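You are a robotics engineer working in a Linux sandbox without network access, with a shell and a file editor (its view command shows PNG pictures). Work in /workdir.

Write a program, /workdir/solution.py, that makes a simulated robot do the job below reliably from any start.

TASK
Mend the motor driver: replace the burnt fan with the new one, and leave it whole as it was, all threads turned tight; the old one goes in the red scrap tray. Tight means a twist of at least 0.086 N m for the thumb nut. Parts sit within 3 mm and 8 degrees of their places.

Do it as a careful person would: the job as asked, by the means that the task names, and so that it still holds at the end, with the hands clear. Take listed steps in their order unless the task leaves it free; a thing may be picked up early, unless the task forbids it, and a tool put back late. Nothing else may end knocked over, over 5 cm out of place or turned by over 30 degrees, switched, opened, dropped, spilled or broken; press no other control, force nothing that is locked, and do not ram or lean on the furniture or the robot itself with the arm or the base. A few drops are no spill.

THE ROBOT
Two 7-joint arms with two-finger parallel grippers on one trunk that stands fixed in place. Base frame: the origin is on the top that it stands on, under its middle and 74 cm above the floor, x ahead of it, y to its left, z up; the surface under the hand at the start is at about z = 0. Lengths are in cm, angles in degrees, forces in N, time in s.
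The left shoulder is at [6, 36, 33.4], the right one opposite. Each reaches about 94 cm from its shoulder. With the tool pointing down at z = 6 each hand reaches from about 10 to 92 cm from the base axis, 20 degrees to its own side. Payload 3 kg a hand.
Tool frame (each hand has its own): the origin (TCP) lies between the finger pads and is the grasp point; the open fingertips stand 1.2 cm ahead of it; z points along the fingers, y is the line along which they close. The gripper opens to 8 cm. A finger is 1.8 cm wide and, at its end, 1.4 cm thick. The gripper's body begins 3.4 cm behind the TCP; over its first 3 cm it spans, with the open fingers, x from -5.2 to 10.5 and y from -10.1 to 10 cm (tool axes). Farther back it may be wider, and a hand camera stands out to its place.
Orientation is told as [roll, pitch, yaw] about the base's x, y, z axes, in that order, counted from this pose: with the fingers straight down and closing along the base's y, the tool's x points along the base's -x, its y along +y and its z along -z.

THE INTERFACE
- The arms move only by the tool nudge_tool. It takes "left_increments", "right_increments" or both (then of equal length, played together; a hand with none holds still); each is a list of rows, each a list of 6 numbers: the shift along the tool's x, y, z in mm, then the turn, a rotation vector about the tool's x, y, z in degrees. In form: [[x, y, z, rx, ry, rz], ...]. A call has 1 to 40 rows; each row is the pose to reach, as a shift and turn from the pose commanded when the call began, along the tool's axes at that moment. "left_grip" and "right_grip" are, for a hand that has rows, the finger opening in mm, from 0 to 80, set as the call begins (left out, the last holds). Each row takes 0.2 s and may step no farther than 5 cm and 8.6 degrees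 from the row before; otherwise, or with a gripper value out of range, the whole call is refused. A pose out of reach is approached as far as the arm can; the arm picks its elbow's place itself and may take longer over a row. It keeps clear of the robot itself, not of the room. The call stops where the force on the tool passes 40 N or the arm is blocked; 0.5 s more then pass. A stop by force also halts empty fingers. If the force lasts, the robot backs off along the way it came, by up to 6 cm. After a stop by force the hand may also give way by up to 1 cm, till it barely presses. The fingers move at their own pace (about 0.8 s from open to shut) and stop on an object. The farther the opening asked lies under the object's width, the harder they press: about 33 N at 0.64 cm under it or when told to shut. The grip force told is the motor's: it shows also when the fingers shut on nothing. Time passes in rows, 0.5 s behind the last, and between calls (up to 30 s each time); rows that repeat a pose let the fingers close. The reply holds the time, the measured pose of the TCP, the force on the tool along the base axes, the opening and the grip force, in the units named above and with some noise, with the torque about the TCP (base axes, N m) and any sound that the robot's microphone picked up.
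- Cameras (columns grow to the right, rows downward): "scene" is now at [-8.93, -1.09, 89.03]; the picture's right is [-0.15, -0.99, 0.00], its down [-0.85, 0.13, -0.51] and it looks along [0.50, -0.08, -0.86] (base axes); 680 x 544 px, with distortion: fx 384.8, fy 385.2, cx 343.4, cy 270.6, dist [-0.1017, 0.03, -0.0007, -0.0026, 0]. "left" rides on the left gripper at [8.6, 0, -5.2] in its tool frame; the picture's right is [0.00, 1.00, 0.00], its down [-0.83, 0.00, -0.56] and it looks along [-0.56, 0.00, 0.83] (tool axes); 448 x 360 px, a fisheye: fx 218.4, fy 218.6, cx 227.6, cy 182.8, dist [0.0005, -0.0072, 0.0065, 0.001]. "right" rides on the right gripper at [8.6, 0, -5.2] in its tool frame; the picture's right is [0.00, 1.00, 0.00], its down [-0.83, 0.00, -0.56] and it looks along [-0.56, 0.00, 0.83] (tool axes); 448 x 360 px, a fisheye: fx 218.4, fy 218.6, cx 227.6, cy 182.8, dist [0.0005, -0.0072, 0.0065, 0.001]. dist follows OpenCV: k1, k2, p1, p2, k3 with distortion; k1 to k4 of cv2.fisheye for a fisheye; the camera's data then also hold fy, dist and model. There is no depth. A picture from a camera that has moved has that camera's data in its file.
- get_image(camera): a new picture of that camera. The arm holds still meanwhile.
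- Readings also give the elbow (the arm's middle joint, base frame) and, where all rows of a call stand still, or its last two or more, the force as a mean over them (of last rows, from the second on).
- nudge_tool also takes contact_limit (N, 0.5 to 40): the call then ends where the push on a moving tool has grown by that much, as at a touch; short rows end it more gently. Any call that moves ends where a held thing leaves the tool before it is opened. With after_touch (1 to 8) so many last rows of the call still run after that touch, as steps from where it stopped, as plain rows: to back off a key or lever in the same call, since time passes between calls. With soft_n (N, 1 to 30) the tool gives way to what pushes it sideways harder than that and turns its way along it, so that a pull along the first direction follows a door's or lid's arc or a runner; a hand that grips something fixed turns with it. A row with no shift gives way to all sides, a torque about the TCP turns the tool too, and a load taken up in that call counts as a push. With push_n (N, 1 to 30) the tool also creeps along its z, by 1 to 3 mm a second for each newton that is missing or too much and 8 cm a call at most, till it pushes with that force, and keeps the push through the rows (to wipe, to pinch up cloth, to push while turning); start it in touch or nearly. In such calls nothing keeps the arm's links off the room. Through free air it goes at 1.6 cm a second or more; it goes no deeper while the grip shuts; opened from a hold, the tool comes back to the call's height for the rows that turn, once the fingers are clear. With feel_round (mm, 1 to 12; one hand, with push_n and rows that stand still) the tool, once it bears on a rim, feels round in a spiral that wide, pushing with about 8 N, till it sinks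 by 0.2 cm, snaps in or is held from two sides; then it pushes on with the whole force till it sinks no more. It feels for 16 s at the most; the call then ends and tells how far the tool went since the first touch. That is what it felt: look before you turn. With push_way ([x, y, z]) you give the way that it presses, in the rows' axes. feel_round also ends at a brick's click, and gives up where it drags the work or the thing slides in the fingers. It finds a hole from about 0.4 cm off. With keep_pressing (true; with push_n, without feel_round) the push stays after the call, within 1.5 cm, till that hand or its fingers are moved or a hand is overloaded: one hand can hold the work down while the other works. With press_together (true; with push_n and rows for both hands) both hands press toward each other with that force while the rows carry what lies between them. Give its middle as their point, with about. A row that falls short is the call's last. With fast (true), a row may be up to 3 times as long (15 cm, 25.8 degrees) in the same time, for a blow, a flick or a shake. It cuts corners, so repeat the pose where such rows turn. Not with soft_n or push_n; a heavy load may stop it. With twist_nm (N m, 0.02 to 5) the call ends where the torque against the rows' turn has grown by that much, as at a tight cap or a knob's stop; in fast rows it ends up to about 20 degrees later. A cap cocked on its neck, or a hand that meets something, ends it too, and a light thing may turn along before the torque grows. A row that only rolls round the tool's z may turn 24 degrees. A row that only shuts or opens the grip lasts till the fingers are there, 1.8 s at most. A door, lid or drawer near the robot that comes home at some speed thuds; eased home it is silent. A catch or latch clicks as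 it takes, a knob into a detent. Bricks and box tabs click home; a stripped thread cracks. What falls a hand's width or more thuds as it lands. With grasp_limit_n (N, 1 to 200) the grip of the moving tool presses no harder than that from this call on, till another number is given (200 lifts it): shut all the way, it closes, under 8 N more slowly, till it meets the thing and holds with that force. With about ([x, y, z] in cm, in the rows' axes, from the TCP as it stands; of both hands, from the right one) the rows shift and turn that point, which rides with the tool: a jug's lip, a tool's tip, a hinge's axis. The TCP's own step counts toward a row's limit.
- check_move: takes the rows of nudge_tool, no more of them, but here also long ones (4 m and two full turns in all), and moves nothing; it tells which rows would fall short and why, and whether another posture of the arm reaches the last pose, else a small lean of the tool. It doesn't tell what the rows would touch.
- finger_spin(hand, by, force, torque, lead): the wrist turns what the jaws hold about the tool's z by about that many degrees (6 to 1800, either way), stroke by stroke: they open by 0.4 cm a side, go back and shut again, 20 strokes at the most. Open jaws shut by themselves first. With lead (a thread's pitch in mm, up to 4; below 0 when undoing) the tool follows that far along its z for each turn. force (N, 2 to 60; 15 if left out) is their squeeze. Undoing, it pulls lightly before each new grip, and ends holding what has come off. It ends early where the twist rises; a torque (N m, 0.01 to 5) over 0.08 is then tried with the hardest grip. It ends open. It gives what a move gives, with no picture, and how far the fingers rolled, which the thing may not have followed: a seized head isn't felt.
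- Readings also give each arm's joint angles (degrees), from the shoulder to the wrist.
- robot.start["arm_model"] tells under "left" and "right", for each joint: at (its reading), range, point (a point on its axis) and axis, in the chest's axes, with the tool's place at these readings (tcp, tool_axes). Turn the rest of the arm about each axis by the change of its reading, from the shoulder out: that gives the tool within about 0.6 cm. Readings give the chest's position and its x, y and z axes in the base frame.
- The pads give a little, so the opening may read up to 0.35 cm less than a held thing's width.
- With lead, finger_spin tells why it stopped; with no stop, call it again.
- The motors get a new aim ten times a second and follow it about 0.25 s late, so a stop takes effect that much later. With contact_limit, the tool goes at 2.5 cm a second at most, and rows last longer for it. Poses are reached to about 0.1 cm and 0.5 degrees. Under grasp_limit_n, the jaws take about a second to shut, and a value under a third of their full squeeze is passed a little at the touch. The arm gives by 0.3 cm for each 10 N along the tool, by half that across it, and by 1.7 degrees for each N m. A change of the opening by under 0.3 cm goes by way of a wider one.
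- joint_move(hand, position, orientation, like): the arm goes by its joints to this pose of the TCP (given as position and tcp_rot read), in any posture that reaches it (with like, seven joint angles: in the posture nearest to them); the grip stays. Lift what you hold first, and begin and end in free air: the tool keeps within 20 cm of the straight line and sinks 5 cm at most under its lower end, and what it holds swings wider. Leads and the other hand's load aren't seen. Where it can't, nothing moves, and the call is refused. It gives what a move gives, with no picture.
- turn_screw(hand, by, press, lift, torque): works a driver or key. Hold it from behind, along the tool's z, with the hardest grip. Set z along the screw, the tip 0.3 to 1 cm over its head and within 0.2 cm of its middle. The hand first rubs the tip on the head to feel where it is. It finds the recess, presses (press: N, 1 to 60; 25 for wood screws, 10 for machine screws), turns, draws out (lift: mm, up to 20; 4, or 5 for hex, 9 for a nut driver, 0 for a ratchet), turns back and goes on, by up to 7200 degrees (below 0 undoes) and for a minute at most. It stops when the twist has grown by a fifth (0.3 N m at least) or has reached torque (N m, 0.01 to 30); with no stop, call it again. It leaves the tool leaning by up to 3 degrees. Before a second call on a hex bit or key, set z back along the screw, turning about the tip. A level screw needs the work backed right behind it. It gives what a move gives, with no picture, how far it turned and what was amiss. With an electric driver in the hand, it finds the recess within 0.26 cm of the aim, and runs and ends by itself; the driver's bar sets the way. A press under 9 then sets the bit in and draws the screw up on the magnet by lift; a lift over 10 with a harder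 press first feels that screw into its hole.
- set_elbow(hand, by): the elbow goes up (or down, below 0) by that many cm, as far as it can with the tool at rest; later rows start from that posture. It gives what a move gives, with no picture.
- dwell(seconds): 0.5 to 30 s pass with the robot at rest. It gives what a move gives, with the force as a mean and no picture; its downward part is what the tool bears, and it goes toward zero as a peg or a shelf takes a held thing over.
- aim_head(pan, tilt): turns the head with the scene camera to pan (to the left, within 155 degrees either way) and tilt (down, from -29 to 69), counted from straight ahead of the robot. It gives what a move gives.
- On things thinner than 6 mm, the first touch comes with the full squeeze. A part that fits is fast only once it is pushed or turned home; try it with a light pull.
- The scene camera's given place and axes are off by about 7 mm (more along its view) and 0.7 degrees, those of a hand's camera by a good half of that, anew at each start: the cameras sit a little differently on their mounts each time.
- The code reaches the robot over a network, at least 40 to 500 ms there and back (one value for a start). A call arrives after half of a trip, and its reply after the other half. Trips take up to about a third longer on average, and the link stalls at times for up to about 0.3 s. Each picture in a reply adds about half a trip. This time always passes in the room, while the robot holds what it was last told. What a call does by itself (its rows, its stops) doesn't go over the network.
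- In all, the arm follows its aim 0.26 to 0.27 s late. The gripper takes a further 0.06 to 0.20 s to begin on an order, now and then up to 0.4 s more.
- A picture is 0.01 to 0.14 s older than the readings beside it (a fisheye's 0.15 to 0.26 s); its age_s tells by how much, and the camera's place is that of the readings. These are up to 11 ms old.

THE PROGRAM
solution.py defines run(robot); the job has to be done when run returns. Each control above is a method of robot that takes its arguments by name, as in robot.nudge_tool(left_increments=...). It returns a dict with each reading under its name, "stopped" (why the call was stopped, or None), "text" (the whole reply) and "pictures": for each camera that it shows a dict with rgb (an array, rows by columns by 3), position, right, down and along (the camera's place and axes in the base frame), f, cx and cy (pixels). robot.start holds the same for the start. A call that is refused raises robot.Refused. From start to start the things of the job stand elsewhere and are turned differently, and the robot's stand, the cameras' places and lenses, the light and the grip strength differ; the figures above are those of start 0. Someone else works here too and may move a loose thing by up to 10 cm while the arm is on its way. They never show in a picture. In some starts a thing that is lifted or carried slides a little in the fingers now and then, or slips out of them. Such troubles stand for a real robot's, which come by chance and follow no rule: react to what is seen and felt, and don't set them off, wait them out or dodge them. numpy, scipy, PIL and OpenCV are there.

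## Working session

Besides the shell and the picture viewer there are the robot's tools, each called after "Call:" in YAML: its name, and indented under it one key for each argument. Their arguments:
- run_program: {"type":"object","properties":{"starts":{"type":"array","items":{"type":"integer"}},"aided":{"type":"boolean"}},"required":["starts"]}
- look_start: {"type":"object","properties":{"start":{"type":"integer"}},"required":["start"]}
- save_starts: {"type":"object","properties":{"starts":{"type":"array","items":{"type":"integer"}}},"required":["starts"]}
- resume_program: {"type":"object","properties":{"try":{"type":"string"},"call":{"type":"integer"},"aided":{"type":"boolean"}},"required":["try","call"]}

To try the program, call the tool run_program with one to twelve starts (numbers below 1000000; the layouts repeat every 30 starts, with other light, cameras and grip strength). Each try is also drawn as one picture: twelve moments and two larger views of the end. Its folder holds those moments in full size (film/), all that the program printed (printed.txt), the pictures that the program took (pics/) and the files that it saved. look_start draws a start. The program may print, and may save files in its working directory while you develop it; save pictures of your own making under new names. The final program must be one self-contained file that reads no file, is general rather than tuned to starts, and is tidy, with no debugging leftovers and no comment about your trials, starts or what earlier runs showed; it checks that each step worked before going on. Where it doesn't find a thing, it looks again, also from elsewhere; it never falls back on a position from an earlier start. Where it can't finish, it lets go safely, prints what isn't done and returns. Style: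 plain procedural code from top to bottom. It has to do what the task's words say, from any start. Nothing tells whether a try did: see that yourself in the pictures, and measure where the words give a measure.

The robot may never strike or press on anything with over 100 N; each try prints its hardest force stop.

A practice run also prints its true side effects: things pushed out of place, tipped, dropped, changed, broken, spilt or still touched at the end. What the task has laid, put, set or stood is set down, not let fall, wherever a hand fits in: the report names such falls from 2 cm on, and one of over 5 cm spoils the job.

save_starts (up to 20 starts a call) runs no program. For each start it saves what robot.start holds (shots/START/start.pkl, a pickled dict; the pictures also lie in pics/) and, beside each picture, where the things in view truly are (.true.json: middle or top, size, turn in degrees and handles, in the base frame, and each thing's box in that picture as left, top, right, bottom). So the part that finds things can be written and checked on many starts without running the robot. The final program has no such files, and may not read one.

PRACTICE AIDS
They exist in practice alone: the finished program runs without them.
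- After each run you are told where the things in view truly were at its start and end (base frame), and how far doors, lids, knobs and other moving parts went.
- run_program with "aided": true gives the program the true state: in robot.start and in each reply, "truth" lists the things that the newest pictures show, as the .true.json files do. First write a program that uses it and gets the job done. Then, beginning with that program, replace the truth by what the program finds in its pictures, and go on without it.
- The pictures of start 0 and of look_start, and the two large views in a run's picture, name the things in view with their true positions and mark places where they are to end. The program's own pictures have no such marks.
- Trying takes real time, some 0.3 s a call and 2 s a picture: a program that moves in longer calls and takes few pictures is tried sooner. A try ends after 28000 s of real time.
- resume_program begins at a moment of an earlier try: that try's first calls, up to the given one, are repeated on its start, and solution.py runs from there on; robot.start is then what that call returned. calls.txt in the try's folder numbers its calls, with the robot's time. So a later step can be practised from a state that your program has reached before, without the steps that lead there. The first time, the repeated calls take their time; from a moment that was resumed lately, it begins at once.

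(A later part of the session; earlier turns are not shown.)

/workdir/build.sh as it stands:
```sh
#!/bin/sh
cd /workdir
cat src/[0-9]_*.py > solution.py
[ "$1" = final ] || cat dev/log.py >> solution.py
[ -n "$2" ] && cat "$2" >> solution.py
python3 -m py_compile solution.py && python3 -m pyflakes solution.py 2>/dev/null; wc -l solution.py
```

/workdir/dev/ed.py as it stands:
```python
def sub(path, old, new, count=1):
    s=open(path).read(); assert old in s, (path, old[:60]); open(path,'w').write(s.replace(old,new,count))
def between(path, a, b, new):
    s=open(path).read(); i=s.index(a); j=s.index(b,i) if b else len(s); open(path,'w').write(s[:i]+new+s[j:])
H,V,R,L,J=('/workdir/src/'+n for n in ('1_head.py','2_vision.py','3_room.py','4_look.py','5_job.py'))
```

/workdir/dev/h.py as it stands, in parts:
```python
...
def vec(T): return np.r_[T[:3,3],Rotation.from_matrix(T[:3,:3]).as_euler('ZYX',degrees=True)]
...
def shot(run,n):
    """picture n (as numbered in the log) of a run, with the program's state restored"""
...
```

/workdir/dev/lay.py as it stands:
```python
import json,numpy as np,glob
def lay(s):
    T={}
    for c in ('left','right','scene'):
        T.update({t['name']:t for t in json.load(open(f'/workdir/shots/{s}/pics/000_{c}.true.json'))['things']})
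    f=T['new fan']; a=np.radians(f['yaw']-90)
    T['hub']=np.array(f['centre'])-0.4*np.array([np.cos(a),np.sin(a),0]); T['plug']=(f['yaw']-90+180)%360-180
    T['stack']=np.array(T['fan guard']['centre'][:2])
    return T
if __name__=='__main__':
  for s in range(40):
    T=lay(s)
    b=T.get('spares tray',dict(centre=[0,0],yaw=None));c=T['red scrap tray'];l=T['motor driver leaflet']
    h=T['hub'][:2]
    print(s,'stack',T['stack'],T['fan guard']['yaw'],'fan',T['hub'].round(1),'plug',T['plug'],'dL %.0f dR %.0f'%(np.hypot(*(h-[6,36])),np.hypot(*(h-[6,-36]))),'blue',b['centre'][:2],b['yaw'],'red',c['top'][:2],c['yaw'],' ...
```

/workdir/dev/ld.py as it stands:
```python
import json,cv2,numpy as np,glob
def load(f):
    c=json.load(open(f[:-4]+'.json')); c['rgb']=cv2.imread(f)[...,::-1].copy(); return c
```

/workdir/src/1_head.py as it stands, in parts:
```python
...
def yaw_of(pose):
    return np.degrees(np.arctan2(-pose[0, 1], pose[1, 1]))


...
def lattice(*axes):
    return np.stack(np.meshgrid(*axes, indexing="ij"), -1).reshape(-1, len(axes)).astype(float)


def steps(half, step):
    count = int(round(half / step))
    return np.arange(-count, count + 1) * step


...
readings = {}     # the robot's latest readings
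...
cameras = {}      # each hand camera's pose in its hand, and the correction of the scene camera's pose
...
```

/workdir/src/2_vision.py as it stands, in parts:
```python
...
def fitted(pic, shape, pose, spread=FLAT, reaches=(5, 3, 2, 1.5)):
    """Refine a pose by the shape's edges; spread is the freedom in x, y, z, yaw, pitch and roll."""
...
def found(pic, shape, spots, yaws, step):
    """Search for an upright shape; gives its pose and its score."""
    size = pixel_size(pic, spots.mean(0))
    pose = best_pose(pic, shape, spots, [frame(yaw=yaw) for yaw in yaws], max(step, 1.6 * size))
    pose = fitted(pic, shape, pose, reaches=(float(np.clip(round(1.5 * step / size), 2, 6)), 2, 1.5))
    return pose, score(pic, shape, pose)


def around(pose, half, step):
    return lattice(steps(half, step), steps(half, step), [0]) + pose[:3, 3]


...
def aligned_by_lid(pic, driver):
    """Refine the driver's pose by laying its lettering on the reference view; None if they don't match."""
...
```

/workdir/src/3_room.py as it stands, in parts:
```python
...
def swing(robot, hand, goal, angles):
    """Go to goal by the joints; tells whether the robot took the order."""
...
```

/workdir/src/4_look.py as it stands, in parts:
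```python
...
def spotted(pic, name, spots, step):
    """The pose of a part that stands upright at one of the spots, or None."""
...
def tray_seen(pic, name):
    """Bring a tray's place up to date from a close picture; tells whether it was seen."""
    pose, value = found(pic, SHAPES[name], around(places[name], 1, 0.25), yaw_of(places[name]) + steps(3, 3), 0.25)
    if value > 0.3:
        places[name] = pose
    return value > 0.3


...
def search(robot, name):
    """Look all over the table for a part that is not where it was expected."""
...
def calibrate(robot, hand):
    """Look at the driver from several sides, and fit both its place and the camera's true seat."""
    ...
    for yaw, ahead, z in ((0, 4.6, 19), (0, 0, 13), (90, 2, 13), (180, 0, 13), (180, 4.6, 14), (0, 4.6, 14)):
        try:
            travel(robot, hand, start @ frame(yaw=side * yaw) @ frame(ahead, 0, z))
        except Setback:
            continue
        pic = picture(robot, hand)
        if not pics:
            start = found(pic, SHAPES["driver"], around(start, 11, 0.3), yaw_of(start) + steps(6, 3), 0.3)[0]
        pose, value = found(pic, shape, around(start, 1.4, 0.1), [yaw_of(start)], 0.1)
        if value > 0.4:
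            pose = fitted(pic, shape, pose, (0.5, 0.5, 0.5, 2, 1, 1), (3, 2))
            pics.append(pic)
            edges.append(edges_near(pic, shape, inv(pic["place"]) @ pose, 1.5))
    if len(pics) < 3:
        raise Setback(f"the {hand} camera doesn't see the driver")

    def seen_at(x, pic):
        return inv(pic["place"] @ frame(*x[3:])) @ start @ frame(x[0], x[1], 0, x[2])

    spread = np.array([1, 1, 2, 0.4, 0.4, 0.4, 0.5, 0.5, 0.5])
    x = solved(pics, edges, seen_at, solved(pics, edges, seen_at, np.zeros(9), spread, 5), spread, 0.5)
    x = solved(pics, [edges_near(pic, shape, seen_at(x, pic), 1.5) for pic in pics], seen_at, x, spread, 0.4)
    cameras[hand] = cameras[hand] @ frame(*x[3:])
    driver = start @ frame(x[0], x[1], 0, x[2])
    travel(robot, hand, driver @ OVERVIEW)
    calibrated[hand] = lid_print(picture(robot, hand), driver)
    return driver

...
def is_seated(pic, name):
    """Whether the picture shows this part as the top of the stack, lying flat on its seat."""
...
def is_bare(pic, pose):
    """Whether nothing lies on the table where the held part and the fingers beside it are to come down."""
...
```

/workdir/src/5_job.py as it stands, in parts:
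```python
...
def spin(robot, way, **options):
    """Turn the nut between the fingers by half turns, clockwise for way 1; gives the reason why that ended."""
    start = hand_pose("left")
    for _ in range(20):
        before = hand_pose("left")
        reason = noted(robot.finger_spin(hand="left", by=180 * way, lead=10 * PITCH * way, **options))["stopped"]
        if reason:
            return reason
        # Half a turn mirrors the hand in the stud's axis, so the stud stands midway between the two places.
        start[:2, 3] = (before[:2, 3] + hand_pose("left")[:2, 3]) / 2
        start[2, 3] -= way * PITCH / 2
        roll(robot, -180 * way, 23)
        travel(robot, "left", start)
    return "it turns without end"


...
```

View /tmp/a.png

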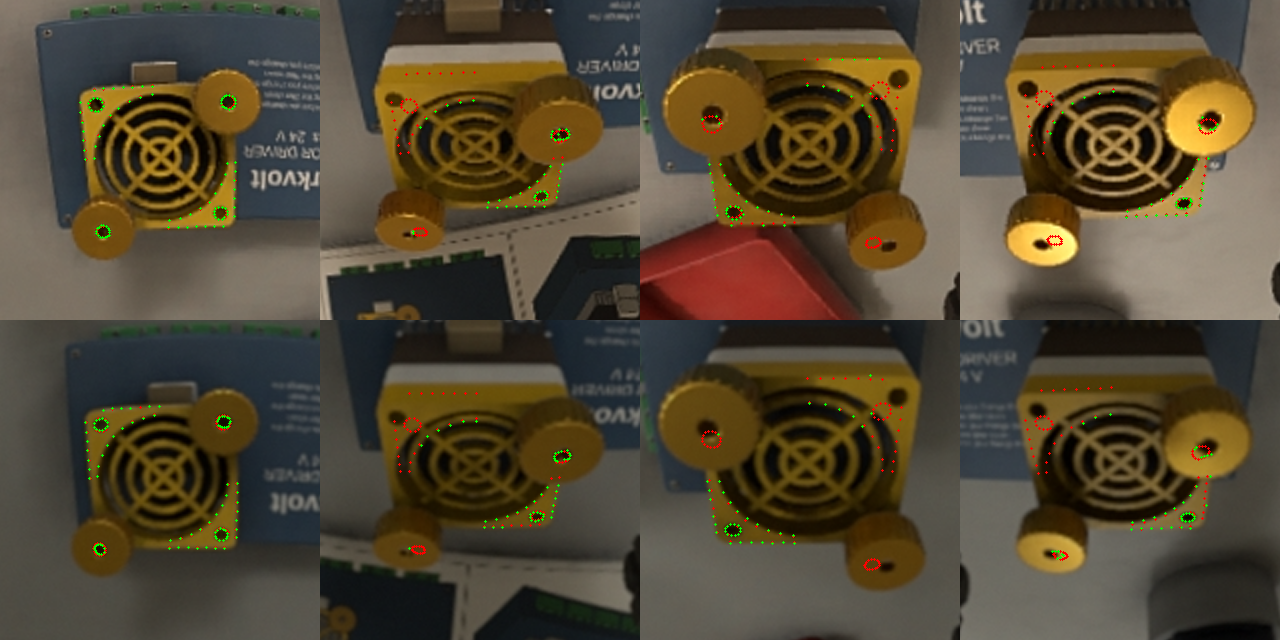

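```bash
cd /workdir && cat > /tmp/e.py <<'E'
exec(open('dev/ed.py').read())
sub(L,'''        pose, value = found(pic, shape, around(start, 1.4, 0.1), [yaw_of(start)], 0.1)
        if value > 0.4:
            pose = fitted(pic, shape, pose, (0.5, 0.5, 0.5, 2, 1, 1), (3, 2))
''','''        spots = lattice(steps(2, 0.1), steps(2, 0.1), steps(1.4, 0.2)) + start[:3, 3]
        pose = fitted(pic, shape, found(pic, shape, spots, [yaw_of(start)], 0.1)[0], (0.5, 0.5, 0.5, 2, 1, 1), (3, 2))
        if score(pic, shape, pose) > 0.55:
''')
sub(L,'spread = np.array([1, 1, 2, 0.4, 0.4, 0.4, 0.5, 0.5, 0.5])','spread = np.array([1, 1, 2, 0.4, 0.4, 0.7, 0.5, 0.5, 0.5])')
sub(J,'        travel(robot, "left", start)\n','        swing(robot, "left", start, readings["left_joint angles"])\n')
E
python3 /tmp/e.py; cat > dev/t7.py <<'E'
exec(open('/workdir/dev/h.py').read())
def park(*a): pass
_score=score
for run in sys.argv[1:]:
    log=pickle.load(open(f'runs/{run}/log.pkl','rb')); n=min(6,len(log)); pics=[shot(run,k+1) for k in range(n)]; shot(run,1)
    cameras['left']=inv(log[0]['hand'])@log[0]['place']; c0=cameras['left']; it=iter(pics); vals=[]
    def travel(*a): pass
    def picture(*a): return next(it,pics[-1])
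    def score(*a):
        vals.append(round(_score(*a),2)); return vals[-1]
    t=time.time(); d=calibrate(None,'left')
    g=[t for t in log[0]['truth'] if t['name']=='fan guard'][0]['centre']
    print(run,(vec(d)[[0,1,3]]-[g[0],g[1],0]).round(2),vec(inv(c0)@cameras['left']).round(2),np.array(vals[2::2]),'%.0f s'%(time.time()-t))
E
python3 dev/t7.py $(cd runs; ls -d 022_*)
```

```text
022_start1 [-0.   -0.    0.44] [-0.11  0.35 -0.44 -0.04  0.04  0.05] [1.   0.96 0.99 0.97 1.   1.  ] 3 s
022_start10 [-0.01  0.    0.02] [0.05 0.16 0.4  0.12 0.01 0.18] [1.   0.93 1.   0.98 1.   1.  ] 2 s
022_start11 [-0.01  0.01 -0.08] [-0.11  0.03  0.95  0.26  0.23 -0.35] [1.   0.94 0.98 0.99 1.   0.96] 2 s
022_start12 [-0.   -0.01  0.21] [-0.07 -0.26  0.72 -0.46  0.7  -0.18] [1.   0.95 1.   0.97 1.   1.  ] 2 s
022_start13 [ 0.    0.   -0.02] [-0.03  0.04 -0.15 -0.22 -0.1   0.16] [1.   0.97 0.99 0.97 1.   0.96] 2 s
022_start14 [-0.01  0.01  0.08] [-0.11  0.5   0.11 -0.14  0.01  0.31] [1.   0.88 1.   0.99 1.   1.  ] 2 s
022_start3 [-0.01 -0.   -0.04] [ 0.4   0.02  0.26 -0.    0.08 -0.15] [1.   0.97 1.   0.98 1.   1.  ] 2 s
022_start4 [-0.   -0.01  0.06] [-0.09  0.02 -0.4  -0.05  0.06  0.09] [1.   0.98 1.   0.96 1.   0.99] 2 s
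022_start6 [-0.    0.   -0.05] [-0.1   0.05  0.2   0.36  0.13  0.2 ] [0.99 0.87 0.99 0.98 1.   0.95] 2 s
022_start7 [ 0.   -0.01  0.21] [-0.17 -0.57 -0.32 -0.18  0.41  0.14] [1.   0.93 1.   0.94 0.99 0.98] 2 s
022_start8 [-0.   -0.01  0.13] [ 0.38 -0.03  0.05 -0.2   0.26  0.16] [1.   0.89 0.99 0.96 1.   1.  ] 2 s
022_start9 [-0.   -0.    0.13] [-0.18  0.28  0.28 -0.13  0.25  0.1 ] [1.   0.93 1.   0.99 1.   1.  ] 2 s
```

```bash
cd /workdir && ./build.sh dev
```

```text
1372 solution.py
```

Call:
run_program:
  starts: [1,3,4,6,7,8,9,10,11,12,13,14]
  aided: true

```text
start 1: the program ran to its end; ended at 1227 s after 493 calls; force stops 0; side effects: none; picture: runs/023_start1/film.png
truly, at the start (base frame, cm): new fan middle [25.2, 25.3, 1.4], turned -159.0 degrees; dust filter middle [32.1, 1.3, 7.4], turned -90.0 degrees; fan guard middle [32.1, 1.3, 8.3], turned -90.0 degrees; thumb nut middle [30.1, 3.3, 9.5], turned -90.0 degrees; thumb nut middle [34.1, -0.7, 9.5], turned -90.0 degrees; burnt fan middle [31.7, 1.3, 6.0], turned -90.0 degrees; red scrap tray top [28.1, -23.5, 0.4], turned -71.0 degrees; motor driver leaflet middle [60.9, 10.5, 13.3], turned -86.0 degrees; motor driver middle [31.0, 3.8, 4.8], turned -90.0 degrees; scrap tray middle [28.1, -23.5, 1.5], turned -71.0 degrees
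truly, at the end (base frame, cm): new fan middle [31.7, 1.3, 6.0], turned -90.0 degrees; dust filter middle [32.2, 1.3, 7.4], turned -90.0 degrees; fan guard middle [32.2, 1.3, 8.3], turned -90.0 degrees; thumb nut middle [30.1, 3.4, 9.5], turned 64.0 degrees; thumb nut middle [34.1, -0.6, 9.5], turned 64.0 degrees; burnt fan middle [27.6, -23.4, 1.4], turned -101.0 degrees; red scrap tray top [28.1, -23.5, 0.4], turned -71.0 degrees
truly, parts that move: new fan rotor turns from 0 (shut) to 360 (open) degrees: -0 at the start, -7.7 to 0.4 on the way, -7.7 at the end; burnt fan rotor turns from 0 (shut) to 360 (open) degrees: 0 at the start, 0 to 0 on the way, 0 at the end

start 3: the program ran to its end; ended at 1175 s after 472 calls; force stops 0; side effects: none; picture: runs/023_start3/film.png
truly, at the start (base frame, cm): new fan middle [39.1, 7.0, 1.0], turned -23.0 degrees; dust filter middle [27.1, 6.3, 7.4], turned -90.0 degrees; fan guard middle [27.1, 6.3, 8.3], turned -90.0 degrees; thumb nut middle [25.1, 8.3, 9.5], turned -90.0 degrees; thumb nut middle [29.1, 4.3, 9.5], turned -90.0 degrees; burnt fan middle [26.7, 6.3, 6.0], turned -90.0 degrees; red scrap tray top [25.3, -13.2, 0.4], turned -122.0 degrees; motor driver leaflet middle [55.9, 4.2, 13.3], turned -91.0 degrees
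truly, at the end (base frame, cm): new fan middle [26.7, 6.3, 6.0], turned -91.0 degrees; dust filter middle [27.1, 6.3, 7.5], turned -90.0 degrees; fan guard middle [27.1, 6.3, 8.4], turned -90.0 degrees; thumb nut middle [36.0, -2.0, 0.7], turned 94.0 degrees; thumb nut middle [44.2, 72.7, 1.0], turned 86.0 degrees; burnt fan middle [24.8, -13.2, 1.4], turned -92.0 degrees; red scrap tray top [25.3, -13.2, 0.4], turned -122.0 degrees
truly, parts that move: new fan rotor turns from 0 (shut) to 360 (open) degrees: 0 at the start, 0 to 3.7 on the way, 3.3 at the end; burnt fan rotor turns from 0 (shut) to 360 (open) degrees: 0 at the start, 0 to 0 on the way, 0 at the end

start 4: the program crashed; ended at 525 s after 171 calls; force stops 0; side effects: none; picture: runs/023_start4/film.png
truly, at the start (base frame, cm): new fan middle [31.9, 18.2, 1.0], turned -26.0 degrees; dust filter middle [22.1, 1.3, 7.4], turned -90.0 degrees; fan guard middle [22.1, 1.3, 8.3], turned -90.0 degrees; thumb nut middle [20.1, 3.3, 9.5], turned -90.0 degrees; thumb nut middle [24.1, -0.7, 9.5], turned -90.0 degrees; burnt fan middle [21.7, 1.3, 6.0], turned -90.0 degrees; red scrap tray top [24.4, -20.3, 0.4], turned -74.0 degrees; motor driver leaflet middle [48.5, 1.0, 13.3], turned -87.0 degrees; new fan rotor middle [32.1, 18.6, 1.0], turned to -0.0 degrees (shut 0.0, open 360.0); scrap tray middle [24.4, -20.3, 1.5], turned -74.0 degrees; motor driver middle [21.0, 3.8, 4.8], turned -90.0 degrees; spares tray middle [18.9, 22.9, 0.7], turned -90.0 degrees
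truly, at the end (base frame, cm): new fan middle [31.9, 18.2, 1.0], turned -26.0 degrees; dust filter middle [40.6, 32.3, 0.5], turned -85.0 degrees; fan guard middle [14.1, -8.8, 0.5], turned -91.0 degrees; thumb nut middle [30.0, -6.0, 0.7], turned 88.0 degrees; thumb nut middle [32.0, 8.0, 0.7], turned 88.0 degrees; burnt fan middle [21.7, 1.4, 6.0], turned -90.0 degrees; red scrap tray top [24.4, -20.3, 0.4], turned -74.0 degrees; new fan rotor middle [32.1, 18.6, 1.0], turned to -0.0 degrees (shut 0.0, open 360.0); spares tray middle [18.9, 22.9, 0.7], turned -90.0 degrees; motor driver leaflet middle [48.5, 1.0, 13.3], turned -87.0 degrees; motor driver middle [21.0, 3.8, 4.8], turned -90.0 degrees; burnt fan rotor middle [22.1, 1.4, 6.0], turned to 0.0 degrees (shut 0.0, open 360.0)
truly, parts that move: new fan rotor turns from 0 (shut) to 360 (open) degrees: -0 at the start, -0 to -0 on the way, -0 at the end; burnt fan rotor turns from 0 (shut) to 360 (open) degrees: 0 at the start, 0 to 0 on the way, 0 at the end
                                                     
                                                                                                    
                                                                                                    
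                                                                                                    
                                                                                                    
                                                                                                    
                                                                                                    
                                                                                                    
                                                                                                    
                                                                                                    
                                                                                                    
                                                                                                    
                                                                                                    
                                                                                                    
                                                                                                    
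Traceback (most recent call last):
  File "solution.py", line 1368, in run
    try: _run(robot)
         ~~~~^^^^^^^
  File "solution.py", line 1289, in run
    step(robot, name)
    ~~~~^^^^^^^^^^^^^
  File "solution.py", line 1182, in take_off
    put_down(robot)
    ~~~~~~~~^^^^^^^
  File "solution.py", line 1322, in g
    try: r = f(*a, **k)
             ~^^^^^^^^^
  File "solution.py", line 1099, in put_down
    pose = hover_for_rest(robot)
  File "solution.py", line 1068, in hover_for_rest
    pose = resting_place(name, refused)
  File "solution.py", line 1322, in g
    try: r = f(*a, **k)
             ~^^^^^^^^^
  File "solution.py", line 1042, in resting_place
    blocks, hand, grip = obstacles(), held["hand"], inv(held["pose"])
                                      ~~~~^^^^^^^^
KeyError: 'hand'

start 6: the program ran to its end; ended at 1275 s after 512 calls; force stops 0; side effects: none; picture: runs/023_start6/film.png
truly, at the start (base frame, cm): new fan middle [14.3, 18.5, 1.0], turned 6.0 degrees; dust filter middle [27.1, -3.7, 7.4], turned -90.0 degrees; fan guard middle [27.1, -3.7, 8.3], turned -90.0 degrees; thumb nut middle [25.1, -1.7, 9.5], turned -90.0 degrees; thumb nut middle [29.1, -5.7, 9.5], turned -90.0 degrees; burnt fan middle [26.7, -3.7, 6.0], turned -90.0 degrees; red scrap tray top [23.7, -21.4, 0.4], turned -70.0 degrees; motor driver leaflet middle [52.0, -0.5, 13.3], turned -84.0 degrees; scrap tray middle [23.7, -21.4, 1.5], turned -70.0 degrees; spares tray middle [29.4, 25.0, 0.7], turned -59.0 degrees
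truly, at the end (base frame, cm): new fan middle [26.7, -3.7, 6.0], turned -89.0 degrees; dust filter middle [27.1, -3.7, 7.4], turned -90.0 degrees; fan guard middle [27.2, -3.7, 8.3], turned -90.0 degrees; thumb nut middle [25.1, -1.6, 9.5], turned 66.0 degrees; thumb nut middle [29.1, -5.6, 9.5], turned 51.0 degrees; burnt fan middle [23.3, -21.4, 1.4], turned -100.0 degrees; red scrap tray top [23.7, -21.4, 0.4], turned -70.0 degrees
truly, parts that move: new fan rotor turns from 0 (shut) to 360 (open) degrees: -0 at the start, -8.9 to 4.4 on the way, 4.3 at the end; burnt fan rotor turns from 0 (shut) to 360 (open) degrees: 0 at the start, 0 to 0 on the way, 0 at the end

start 7: the program ran to its end; ended at 1223 s after 481 calls; force stops 0; side effects: none; picture: runs/023_start7/film.png
truly, at the start (base frame, cm): new fan middle [20.4, 22.1, 1.0], turned 89.0 degrees; dust filter middle [27.1, 6.3, 7.4], turned -90.0 degrees; fan guard middle [27.1, 6.3, 8.3], turned -90.0 degrees; thumb nut middle [25.1, 8.3, 9.5], turned -90.0 degrees; thumb nut middle [29.1, 4.3, 9.5], turned -90.0 degrees; burnt fan middle [26.7, 6.3, 6.0], turned -90.0 degrees; red scrap tray top [28.6, -22.1, 0.4], turned -67.0 degrees; motor driver leaflet middle [49.5, 15.5, 13.3], turned -92.0 degrees; scrap tray middle [28.6, -22.1, 1.5], turned -67.0 degrees; spares tray middle [20.8, 34.1, 0.7], turned -90.0 degrees; new fan rotor middle [20.0, 22.1, 1.0], turned to -0.0 degrees (shut 0.0, open 360.0); motor driver middle [26.0, 8.8, 4.8], turned -90.0 degrees
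truly, at the end (base frame, cm): new fan middle [26.9, 6.4, 6.0], turned -89.0 degrees; dust filter middle [27.3, 6.5, 7.4], turned -89.0 degrees; fan guard middle [27.3, 6.4, 8.3], turned -89.0 degrees; thumb nut middle [25.2, 8.4, 9.5], turned 57.0 degrees; thumb nut middle [29.2, 4.5, 9.5], turned 60.0 degrees; burnt fan middle [28.1, -22.0, 1.4], turned -97.0 degrees; red scrap tray top [28.6, -22.1, 0.4], turned -67.0 degrees
truly, parts that move: new fan rotor turns from 0 (shut) to 360 (open) degrees: -0 at the start, -11.9 to -0 on the way, -11.8 at the end; burnt fan rotor turns from 0 (shut) to 360 (open) degrees: 0 at the start, 0 to 0 on the way, 0 at the end

start 8: the program ran to its end; ended at 601 s after 249 calls; force stops 0; side effects: none; picture: runs/023_start8/film.png
truly, at the start (base frame, cm): new fan middle [12.1, 23.3, 1.0], turned -167.0 degrees; dust filter middle [27.1, 6.3, 7.4], turned -90.0 degrees; fan guard middle [27.1, 6.3, 8.3], turned -90.0 degrees; thumb nut middle [25.1, 8.3, 9.5], turned -90.0 degrees; thumb nut middle [29.1, 4.3, 9.5], turned -90.0 degrees; burnt fan middle [26.7, 6.3, 6.0], turned -90.0 degrees; red scrap tray top [23.9, -13.4, 0.4], turned -107.0 degrees; motor driver leaflet middle [48.7, -3.8, 13.3], turned -92.0 degrees; spares tray middle [29.7, 35.1, 0.7], turned -79.0 degrees; scrap tray middle [23.9, -13.4, 1.5], turned -107.0 degrees
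truly, at the end (base frame, cm): new fan middle [3.4, 22.6, 1.0], turned -161.0 degrees; dust filter middle [42.0, 34.0, 0.5], turned -90.0 degrees; fan guard middle [44.0, 24.0, 0.5], turned -180.0 degrees; thumb nut middle [36.0, 22.0, 0.7], turned 87.0 degrees; thumb nut middle [34.3, -2.0, 0.7], turned 92.0 degrees; burnt fan middle [23.5, -13.4, 1.4], turned -77.0 degrees; red scrap tray top [23.9, -13.4, 0.4], turned -107.0 degrees; new fan rotor middle [3.6, 22.2, 1.0], turned to -0.9 degrees (shut 0.0, open 360.0); motor driver middle [26.0, 8.8, 4.8], turned -90.0 degrees; spares tray middle [29.7, 35.1, 0.7], turned -79.0 degrees; burnt fan rotor middle [23.9, -13.3, 1.4], turned to 0.0 degrees (shut 0.0, open 360.0); scrap tray middle [23.9, -13.4, 1.5], turned -107.0 degrees; motor driver leaflet middle [48.7, -3.8, 13.3], turned -92.0 degrees
truly, parts that move: new fan rotor turns from 0 (shut) to 360 (open) degrees: -0 at the start, -0.9 to -0 on the way, -0.9 at the end; burnt fan rotor turns from 0 (shut) to 360 (open) degrees: 0 at the start, 0 to 0 on the way, 0 at the end

start 9: the program ran to its end; ended at 1067 s after 437 calls; force stops 0; side effects: none; picture: runs/023_start9/film.png
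truly, at the start (base frame, cm): new fan middle [42.5, 18.8, 1.0], turned -112.0 degrees; dust filter middle [32.1, 6.3, 7.4], turned -90.0 degrees; fan guard middle [32.1, 6.3, 8.3], turned -90.0 degrees; thumb nut middle [30.1, 8.3, 9.5], turned -90.0 degrees; thumb nut middle [34.1, 4.3, 9.5], turned -90.0 degrees; burnt fan middle [31.7, 6.3, 6.0], turned -90.0 degrees; red scrap tray top [36.0, -21.2, 0.4], turned -78.0 degrees; motor driver leaflet middle [59.7, 14.9, 13.3], turned -94.0 degrees; new fan rotor middle [42.8, 18.7, 1.0], turned to -0.0 degrees (shut 0.0, open 360.0); spares tray middle [35.5, 33.6, 0.7], turned -59.0 degrees; scrap tray middle [36.0, -21.2, 1.5], turned -78.0 degrees
truly, at the end (base frame, cm): new fan middle [31.8, 6.5, 6.0], turned -89.0 degrees; dust filter middle [32.3, 6.4, 7.4], turned -89.0 degrees; fan guard middle [32.3, 6.4, 8.3], turned -89.0 degrees; thumb nut middle [30.2, 8.5, 9.5], turned 70.0 degrees; thumb nut middle [34.3, 4.5, 9.5], turned 58.0 degrees; burnt fan middle [35.5, -21.4, 1.4], turned -78.0 degrees; red scrap tray top [36.0, -21.2, 0.4], turned -78.0 degrees
truly, parts that move: new fan rotor turns from 0 (shut) to 360 (open) degrees: -0 at the start, -2.9 to -0 on the way, -2.8 at the end; burnt fan rotor turns from 0 (shut) to 360 (open) degrees: 0 at the start, 0 to 0 on the way, 0 at the end

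start 10: the program ran to its end; ended at 1204 s after 503 calls; force stops 0; side effects: none; picture: runs/023_start10/film.png
truly, at the start (base frame, cm): new fan middle [25.2, 25.5, 1.4], turned -79.0 degrees; dust filter middle [27.1, -3.7, 7.4], turned -90.0 degrees; fan guard middle [27.1, -3.7, 8.3], turned -90.0 degrees; thumb nut middle [25.1, -1.7, 9.5], turned -90.0 degrees; thumb nut middle [29.1, -5.7, 9.5], turned -90.0 degrees; burnt fan middle [26.7, -3.7, 6.0], turned -90.0 degrees; red scrap tray top [25.1, -22.0, 0.4], turned -81.0 degrees; motor driver leaflet middle [49.5, -2.1, 13.3], turned -89.0 degrees; scrap tray middle [25.1, -22.0, 1.5], turned -81.0 degrees
truly, at the end (base frame, cm): new fan middle [26.7, -3.6, 6.0], turned -90.0 degrees; dust filter middle [27.1, -3.6, 7.4], turned -90.0 degrees; fan guard middle [27.2, -3.6, 8.3], turned -90.0 degrees; thumb nut middle [25.1, -1.6, 9.5], turned 64.0 degrees; thumb nut middle [29.1, -5.6, 9.5], turned 68.0 degrees; burnt fan middle [24.6, -22.2, 1.4], turned -81.0 degrees; red scrap tray top [25.1, -22.0, 0.4], turned -81.0 degrees
truly, parts that move: new fan rotor turns from 0 (shut) to 360 (open) degrees: -0 at the start, -6.9 to -0 on the way, -4.5 at the end; burnt fan rotor turns from 0 (shut) to 360 (open) degrees: 0 at the start, 0 to 0 on the way, 0 at the end

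start 11: the program ran to its end; ended at 632 s after 248 calls; force stops 0; side effects: driver fan is still touched; picture: runs/023_start11/film.png
truly, at the start (base frame, cm): new fan middle [9.3, 20.4, 1.0], turned 49.0 degrees; dust filter middle [27.1, -3.7, 7.4], turned -90.0 degrees; fan guard middle [27.1, -3.7, 8.3], turned -90.0 degrees; thumb nut middle [25.1, -1.7, 9.5], turned -90.0 degrees; thumb nut middle [29.1, -5.7, 9.5], turned -90.0 degrees; burnt fan middle [26.7, -3.7, 6.0], turned -90.0 degrees; red scrap tray top [23.5, -22.0, 0.4], turned -62.0 degrees; motor driver leaflet middle [49.9, 5.5, 13.3], turned -73.0 degrees; scrap tray middle [23.5, -22.0, 1.5], turned -62.0 degrees
truly, at the end (base frame, cm): new fan middle [9.2, 20.4, 12.3], turned 48.0 degrees; dust filter middle [40.1, -22.0, 0.5], turned -90.0 degrees; fan guard middle [13.9, -9.9, 0.5], turned -90.0 degrees; thumb nut middle [34.1, -12.1, 0.7], turned 87.0 degrees; thumb nut middle [34.1, -18.0, 0.7], turned 88.0 degrees; burnt fan middle [23.0, -22.0, 1.4], turned -92.0 degrees; red scrap tray top [23.5, -22.0, 0.4], turned -62.0 degrees; new fan rotor middle [8.9, 20.6, 12.2], turned to 0.1 degrees (shut 0.0, open 360.0); spares tray middle [26.0, 22.8, 0.7], turned -90.0 degrees; motor driver middle [26.0, -1.2, 4.8], turned -90.0 degrees; motor driver leaflet middle [49.9, 5.5, 13.3], turned -73.0 degrees
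truly, parts that move: new fan rotor turns from 0 (shut) to 360 (open) degrees: -0 at the start, -0 to 0.1 on the way, 0.1 at the end; burnt fan rotor turns from 0 (shut) to 360 (open) degrees: 0 at the start, 0 to 0 on the way, 0 at the end

start 12: the program ran to its end; ended at 55 s after 37 calls; force stops 0; side effects: none; picture: runs/023_start12/film.png
truly, at the start (base frame, cm): new fan middle [30.7, 24.0, 1.0], turned 9.0 degrees; dust filter middle [22.1, 6.3, 7.4], turned -90.0 degrees; fan guard middle [22.1, 6.3, 8.3], turned -90.0 degrees; thumb nut middle [20.1, 8.3, 9.5], turned -90.0 degrees; thumb nut middle [24.1, 4.3, 9.5], turned -90.0 degrees; burnt fan middle [21.7, 6.3, 6.0], turned -90.0 degrees; red scrap tray top [21.9, -23.0, 0.4], turned -57.0 degrees; motor driver leaflet middle [48.9, 9.6, 13.3], turned -100.0 degrees; new fan rotor middle [30.6, 24.4, 1.0], turned to -0.0 degrees (shut 0.0, open 360.0); spares tray middle [22.8, 33.4, 0.7], turned -104.0 degrees
truly, at the end (base frame, cm): new fan middle [30.7, 24.0, 1.0], turned 9.0 degrees; dust filter middle [22.1, 6.3, 7.4], turned -90.0 degrees; fan guard middle [22.1, 6.3, 8.3], turned -90.0 degrees; thumb nut middle [20.1, 8.3, 9.5], turned -90.0 degrees; thumb nut middle [24.1, 4.3, 9.5], turned -90.0 degrees; burnt fan middle [21.7, 6.3, 6.0], turned -90.0 degrees; red scrap tray top [21.9, -23.0, 0.4], turned -57.0 degrees; motor driver middle [21.0, 8.8, 4.8], turned -90.0 degrees; new fan rotor middle [30.6, 24.4, 1.0], turned to -0.0 degrees (shut 0.0, open 360.0); motor driver leaflet middle [48.9, 9.6, 13.3], turned -100.0 degrees; spares tray middle [22.8, 33.4, 0.7], turned -104.0 degrees; scrap tray middle [21.9, -23.0, 1.5], turned -57.0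 degrees
truly, parts that move: new fan rotor turns from 0 (shut) to 360 (open) degrees: -0 at the start, -0 to -0 on the way, -0 at the end

start 13: the program ran to its end; ended at 1227 s after 438 calls; force stops 0; side effects: none; picture: runs/023_start13/film.png
truly, at the start (base frame, cm): new fan middle [41.5, 35.7, 1.0], turned 72.0 degrees; dust filter middle [32.1, 6.3, 7.4], turned -90.0 degrees; fan guard middle [32.1, 6.3, 8.3], turned -90.0 degrees; thumb nut middle [30.1, 8.3, 9.5], turned -90.0 degrees; thumb nut middle [34.1, 4.3, 9.5], turned -90.0 degrees; burnt fan middle [31.7, 6.3, 6.0], turned -90.0 degrees; red scrap tray top [28.7, -11.9, 0.4], turned -98.0 degrees; new fan rotor middle [41.1, 35.8, 1.0], turned to -0.0 degrees (shut 0.0, open 360.0); motor driver leaflet middle [59.9, 14.4, 13.3], turned -94.0 degrees; spares tray middle [27.3, 28.9, 0.7], turned -93.0 degrees; scrap tray middle [28.7, -11.9, 1.5], turned -98.0 degrees
truly, at the end (base frame, cm): new fan middle [31.8, 6.3, 6.0], turned -91.0 degrees; dust filter middle [32.2, 6.3, 7.4], turned -91.0 degrees; fan guard middle [32.2, 6.3, 8.3], turned -91.0 degrees; thumb nut middle [30.2, 8.4, 9.5], turned 58.0 degrees; thumb nut middle [34.1, 4.3, 9.5], turned 58.0 degrees; burnt fan middle [28.3, -11.8, 1.4], turned -98.0 degrees; red scrap tray top [28.7, -11.9, 0.4], turned -98.0 degrees
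truly, parts that move: new fan rotor turns from 0 (shut) to 360 (open) degrees: -0 at the start, -18.4 to -0 on the way, -18.4 at the end; burnt fan rotor turns from 0 (shut) to 360 (open) degrees: 0 at the start, -0.5 to 0 on the way, -0.5 at the end

start 14: the program ran to its end; ended at 1116 s after 462 calls; force stops 1, the hardest at 40 N; side effects: none; picture: runs/023_start14/film.png
truly, at the start (base frame, cm): new fan middle [20.0, 10.4, 1.0], turned 177.0 degrees; dust filter middle [32.1, 6.3, 7.4], turned -90.0 degrees; fan guard middle [32.1, 6.3, 8.3], turned -90.0 degrees; thumb nut middle [30.1, 8.3, 9.5], turned -90.0 degrees; thumb nut middle [34.1, 4.3, 9.5], turned -90.0 degrees; burnt fan middle [31.7, 6.3, 6.0], turned -90.0 degrees; red scrap tray top [27.6, -18.8, 0.4], turned -101.0 degrees; motor driver leaflet middle [56.4, -3.3, 13.3], turned -95.0 degrees; spares tray middle [35.3, 34.9, 0.7], turned -105.0 degrees; motor driver middle [31.0, 8.8, 4.8], turned -90.0 degrees; scrap tray middle [27.6, -18.8, 1.5], turned -101.0 degrees
truly, at the end (base frame, cm): new fan middle [31.7, 6.4, 6.0], turned -91.0 degrees; dust filter middle [32.1, 6.4, 7.4], turned -90.0 degrees; fan guard middle [32.1, 6.4, 8.3], turned -90.0 degrees; thumb nut middle [30.1, 8.5, 9.5], turned 69.0 degrees; thumb nut middle [34.1, 4.5, 9.5], turned -128.0 degrees; burnt fan middle [27.2, -18.6, 1.4], turned -102.0 degrees; red scrap tray top [27.6, -18.8, 0.4], turned -101.0 degrees
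truly, parts that move: new fan rotor turns from 0 (shut) to 360 (open) degrees: 0 at the start, -7.1 to 0.9 on the way, -7.1 at the end; burnt fan rotor turns from 0 (shut) to 360 (open) degrees: 0 at the start, 0 to 0 on the way, 0 at the end
```

```bash
cd /workdir; cat > dev/dig.py <<'E'
import sys,re,glob
for d in sorted(glob.glob('/workdir/runs/%s*'%sys.argv[1]),key=lambda d:int(d.split('start')[-1])):
    print('==',d.split('/')[-1]); last=None; seen={}
    for i,l in enumerate(open(d+'/printed.txt')):
        l=l.rstrip(); out=None
        m=re.search(r'(take_hold|follow_slide).*-> None (\[.*\])',l)
        if m:
            v=eval(m.group(2))
            if m.group(1)=='follow_slide' and last and (max(abs(a-b) for a,b in zip(v[:3],last[:3]))>0.2 or abs(v[4]-last[4])>2): out='%s SLIDE %s -> %s'%(l[:6],last,v)
            last=v
        elif re.search(r'Trying again|Not done|REFUSED|swing (said|ended)|heard|Error|is_bare.*False|is_seated.*False|> search|> survey_again|aligned_by_lid.*None|spotted.*None|tray_seen.*False|feel_round|force on the tool passed|blocked|out of reach',l): out=re.sub(' +',' ',l)
        if out:
            k=re.sub(r'[-\d.]+','',out); seen[k]=seen.get(k,0)+1
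            if seen[k]<=2: print(' %d:'%(i+1),out[:int(sys.argv[2]) if len(sys.argv)>2 else 210])
E
python3 dev/dig.py 023
```

```text
== 023_start1
== 023_start3
 198:    658 SLIDE [-0.0, -0.08, -1.67, 90.0, -0.2, 0.1] -> [1.4, 0.07, -2.42, 90.43, -0.55, -4.1]
 202:    662 SLIDE [1.4, 0.07, -2.42, 90.43, -0.55, -4.1] -> [1.11, 0.17, -2.22, 90.43, -0.55, -4.1]
 323:  860 swing ended the far nut has slipped out of the fingers at [31.72,9.36,13.02,-0.2,0.0,-0.1] j3 1 gap 0.00 F[-0.4, 0.4, -1.2] T-0.01 goal [31.67,9.35,13.0,-0.28,-0.0,0.0]
 326: Trying again: the far nut has slipped out of the fingers.
 328:  860 > search far nut
 329:  862 swing ended the left arm was stopped on its way at [31.72,9.36,13.0,-0.3,0.1,-0.1] j3 1 gap 0.00 F[0.4, -0.4, -0.4] T-0.01 stopped (left hand): the held thing left the tool; the commanded pose is now the m
 333: Trying again: the left arm was stopped on its way.
 335:  862 > search far nut
 338:  868 spotted pic far nut 0.35 -> None
 340:  873 spotted pic far nut 0.35 -> None
 485: Trying again: no hand reaches the far nut.
 489: Trying again: no hand reaches the far nut.
 490: Not done: put_on far nut
== 023_start4
 117:  485 swing ended the guard has slipped out of the fingers at [14.03,-9.97,3.4,0.1,0.1,-0.1] j3 0 gap 3.91 F[0.3, 1.1, -0.3] T0.02 goal [14.03,-10.0,3.38,-0.0,0.1,-0.0]
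 120: Trying again: the guard has slipped out of the fingers.
 122:  485 > search guard
 141:  525 swing ended the filter has slipped out of the fingers at [39.99,32.78,12.98,0.1,-0.2,-0.5] j3 0 gap 0.02 F[-0.7, -0.7, -0.2] T0.02 heard: thud / stopped (left hand): the held thing left the tool; the comma
 203: KeyError: 'hand'
== 023_start6
 217:    670 SLIDE [-0.0, 0.0, -1.63, -0.0, -0.1, 0.1] -> [-0.01, 0.01, -2.05, 0.06, -4.08, 0.19]
 242: Trying again: the new fan has been moved.
 250:  719 spotted pic new fan 0.15 -> None
== 023_start7
== 023_start8
 87:    438 SLIDE [0.0, 0.0, -1.45, 0.0, 0.0, 0.0] -> [-0.3, 0.01, -1.23, -0.0, 3.92, 0.04]
 209: Trying again: the new fan has been moved.
 216:  601 spotted pic new fan 0.15 -> None
 220: Trying again: no hand reaches the new fan.
 224: Trying again: no hand reaches the new fan.
 229: Not done: put_on new fan
== 023_start9
== 023_start10
== 023_start11
 142:    515 SLIDE [0.02, 0.0, -1.37, -0.0, -0.0, -0.1] -> [-0.01, -0.01, -2.03, -0.0, 0.0, -0.1]
 217: Trying again: there is no room for the new fan.
 222: Trying again: there is no room for the new fan.
 231: Not done: put_on new fan
== 023_start12
 29: Trying again: the left hand has no clear way.
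 38: Trying again: the left hand has no clear way.
 57: Not done: take_off near nut
== 023_start13
 304:  832 press 3 5 feel_round=3 -> 9.28 at [34.07,4.23,10.65,-0.9,-0.1,0.0] j3 8 gap 1.94 F[0.5, -0.4, 0.2] T0.02 the left tool went since the first touch: [-0.15, 0.02, -0.37] / stopped in row 3 (left hand): it sa
== 023_start14
 192:  586 set_grip left 0 -> None at [20.35,9.86,2.74,-2.9,14.9,0.0] j3 5 gap 4.89 F[0.4, 0.1, 0.7] T-0.02 stops so far: 1, the hardest at 40 N / stopped in row 2 (left hand): the force on the tool passed its limit 
 198:  592 swing said stops so far: 1, the hardest at 40 N
 199:  594 swing said stops so far: 1, the hardest at 40 N
```

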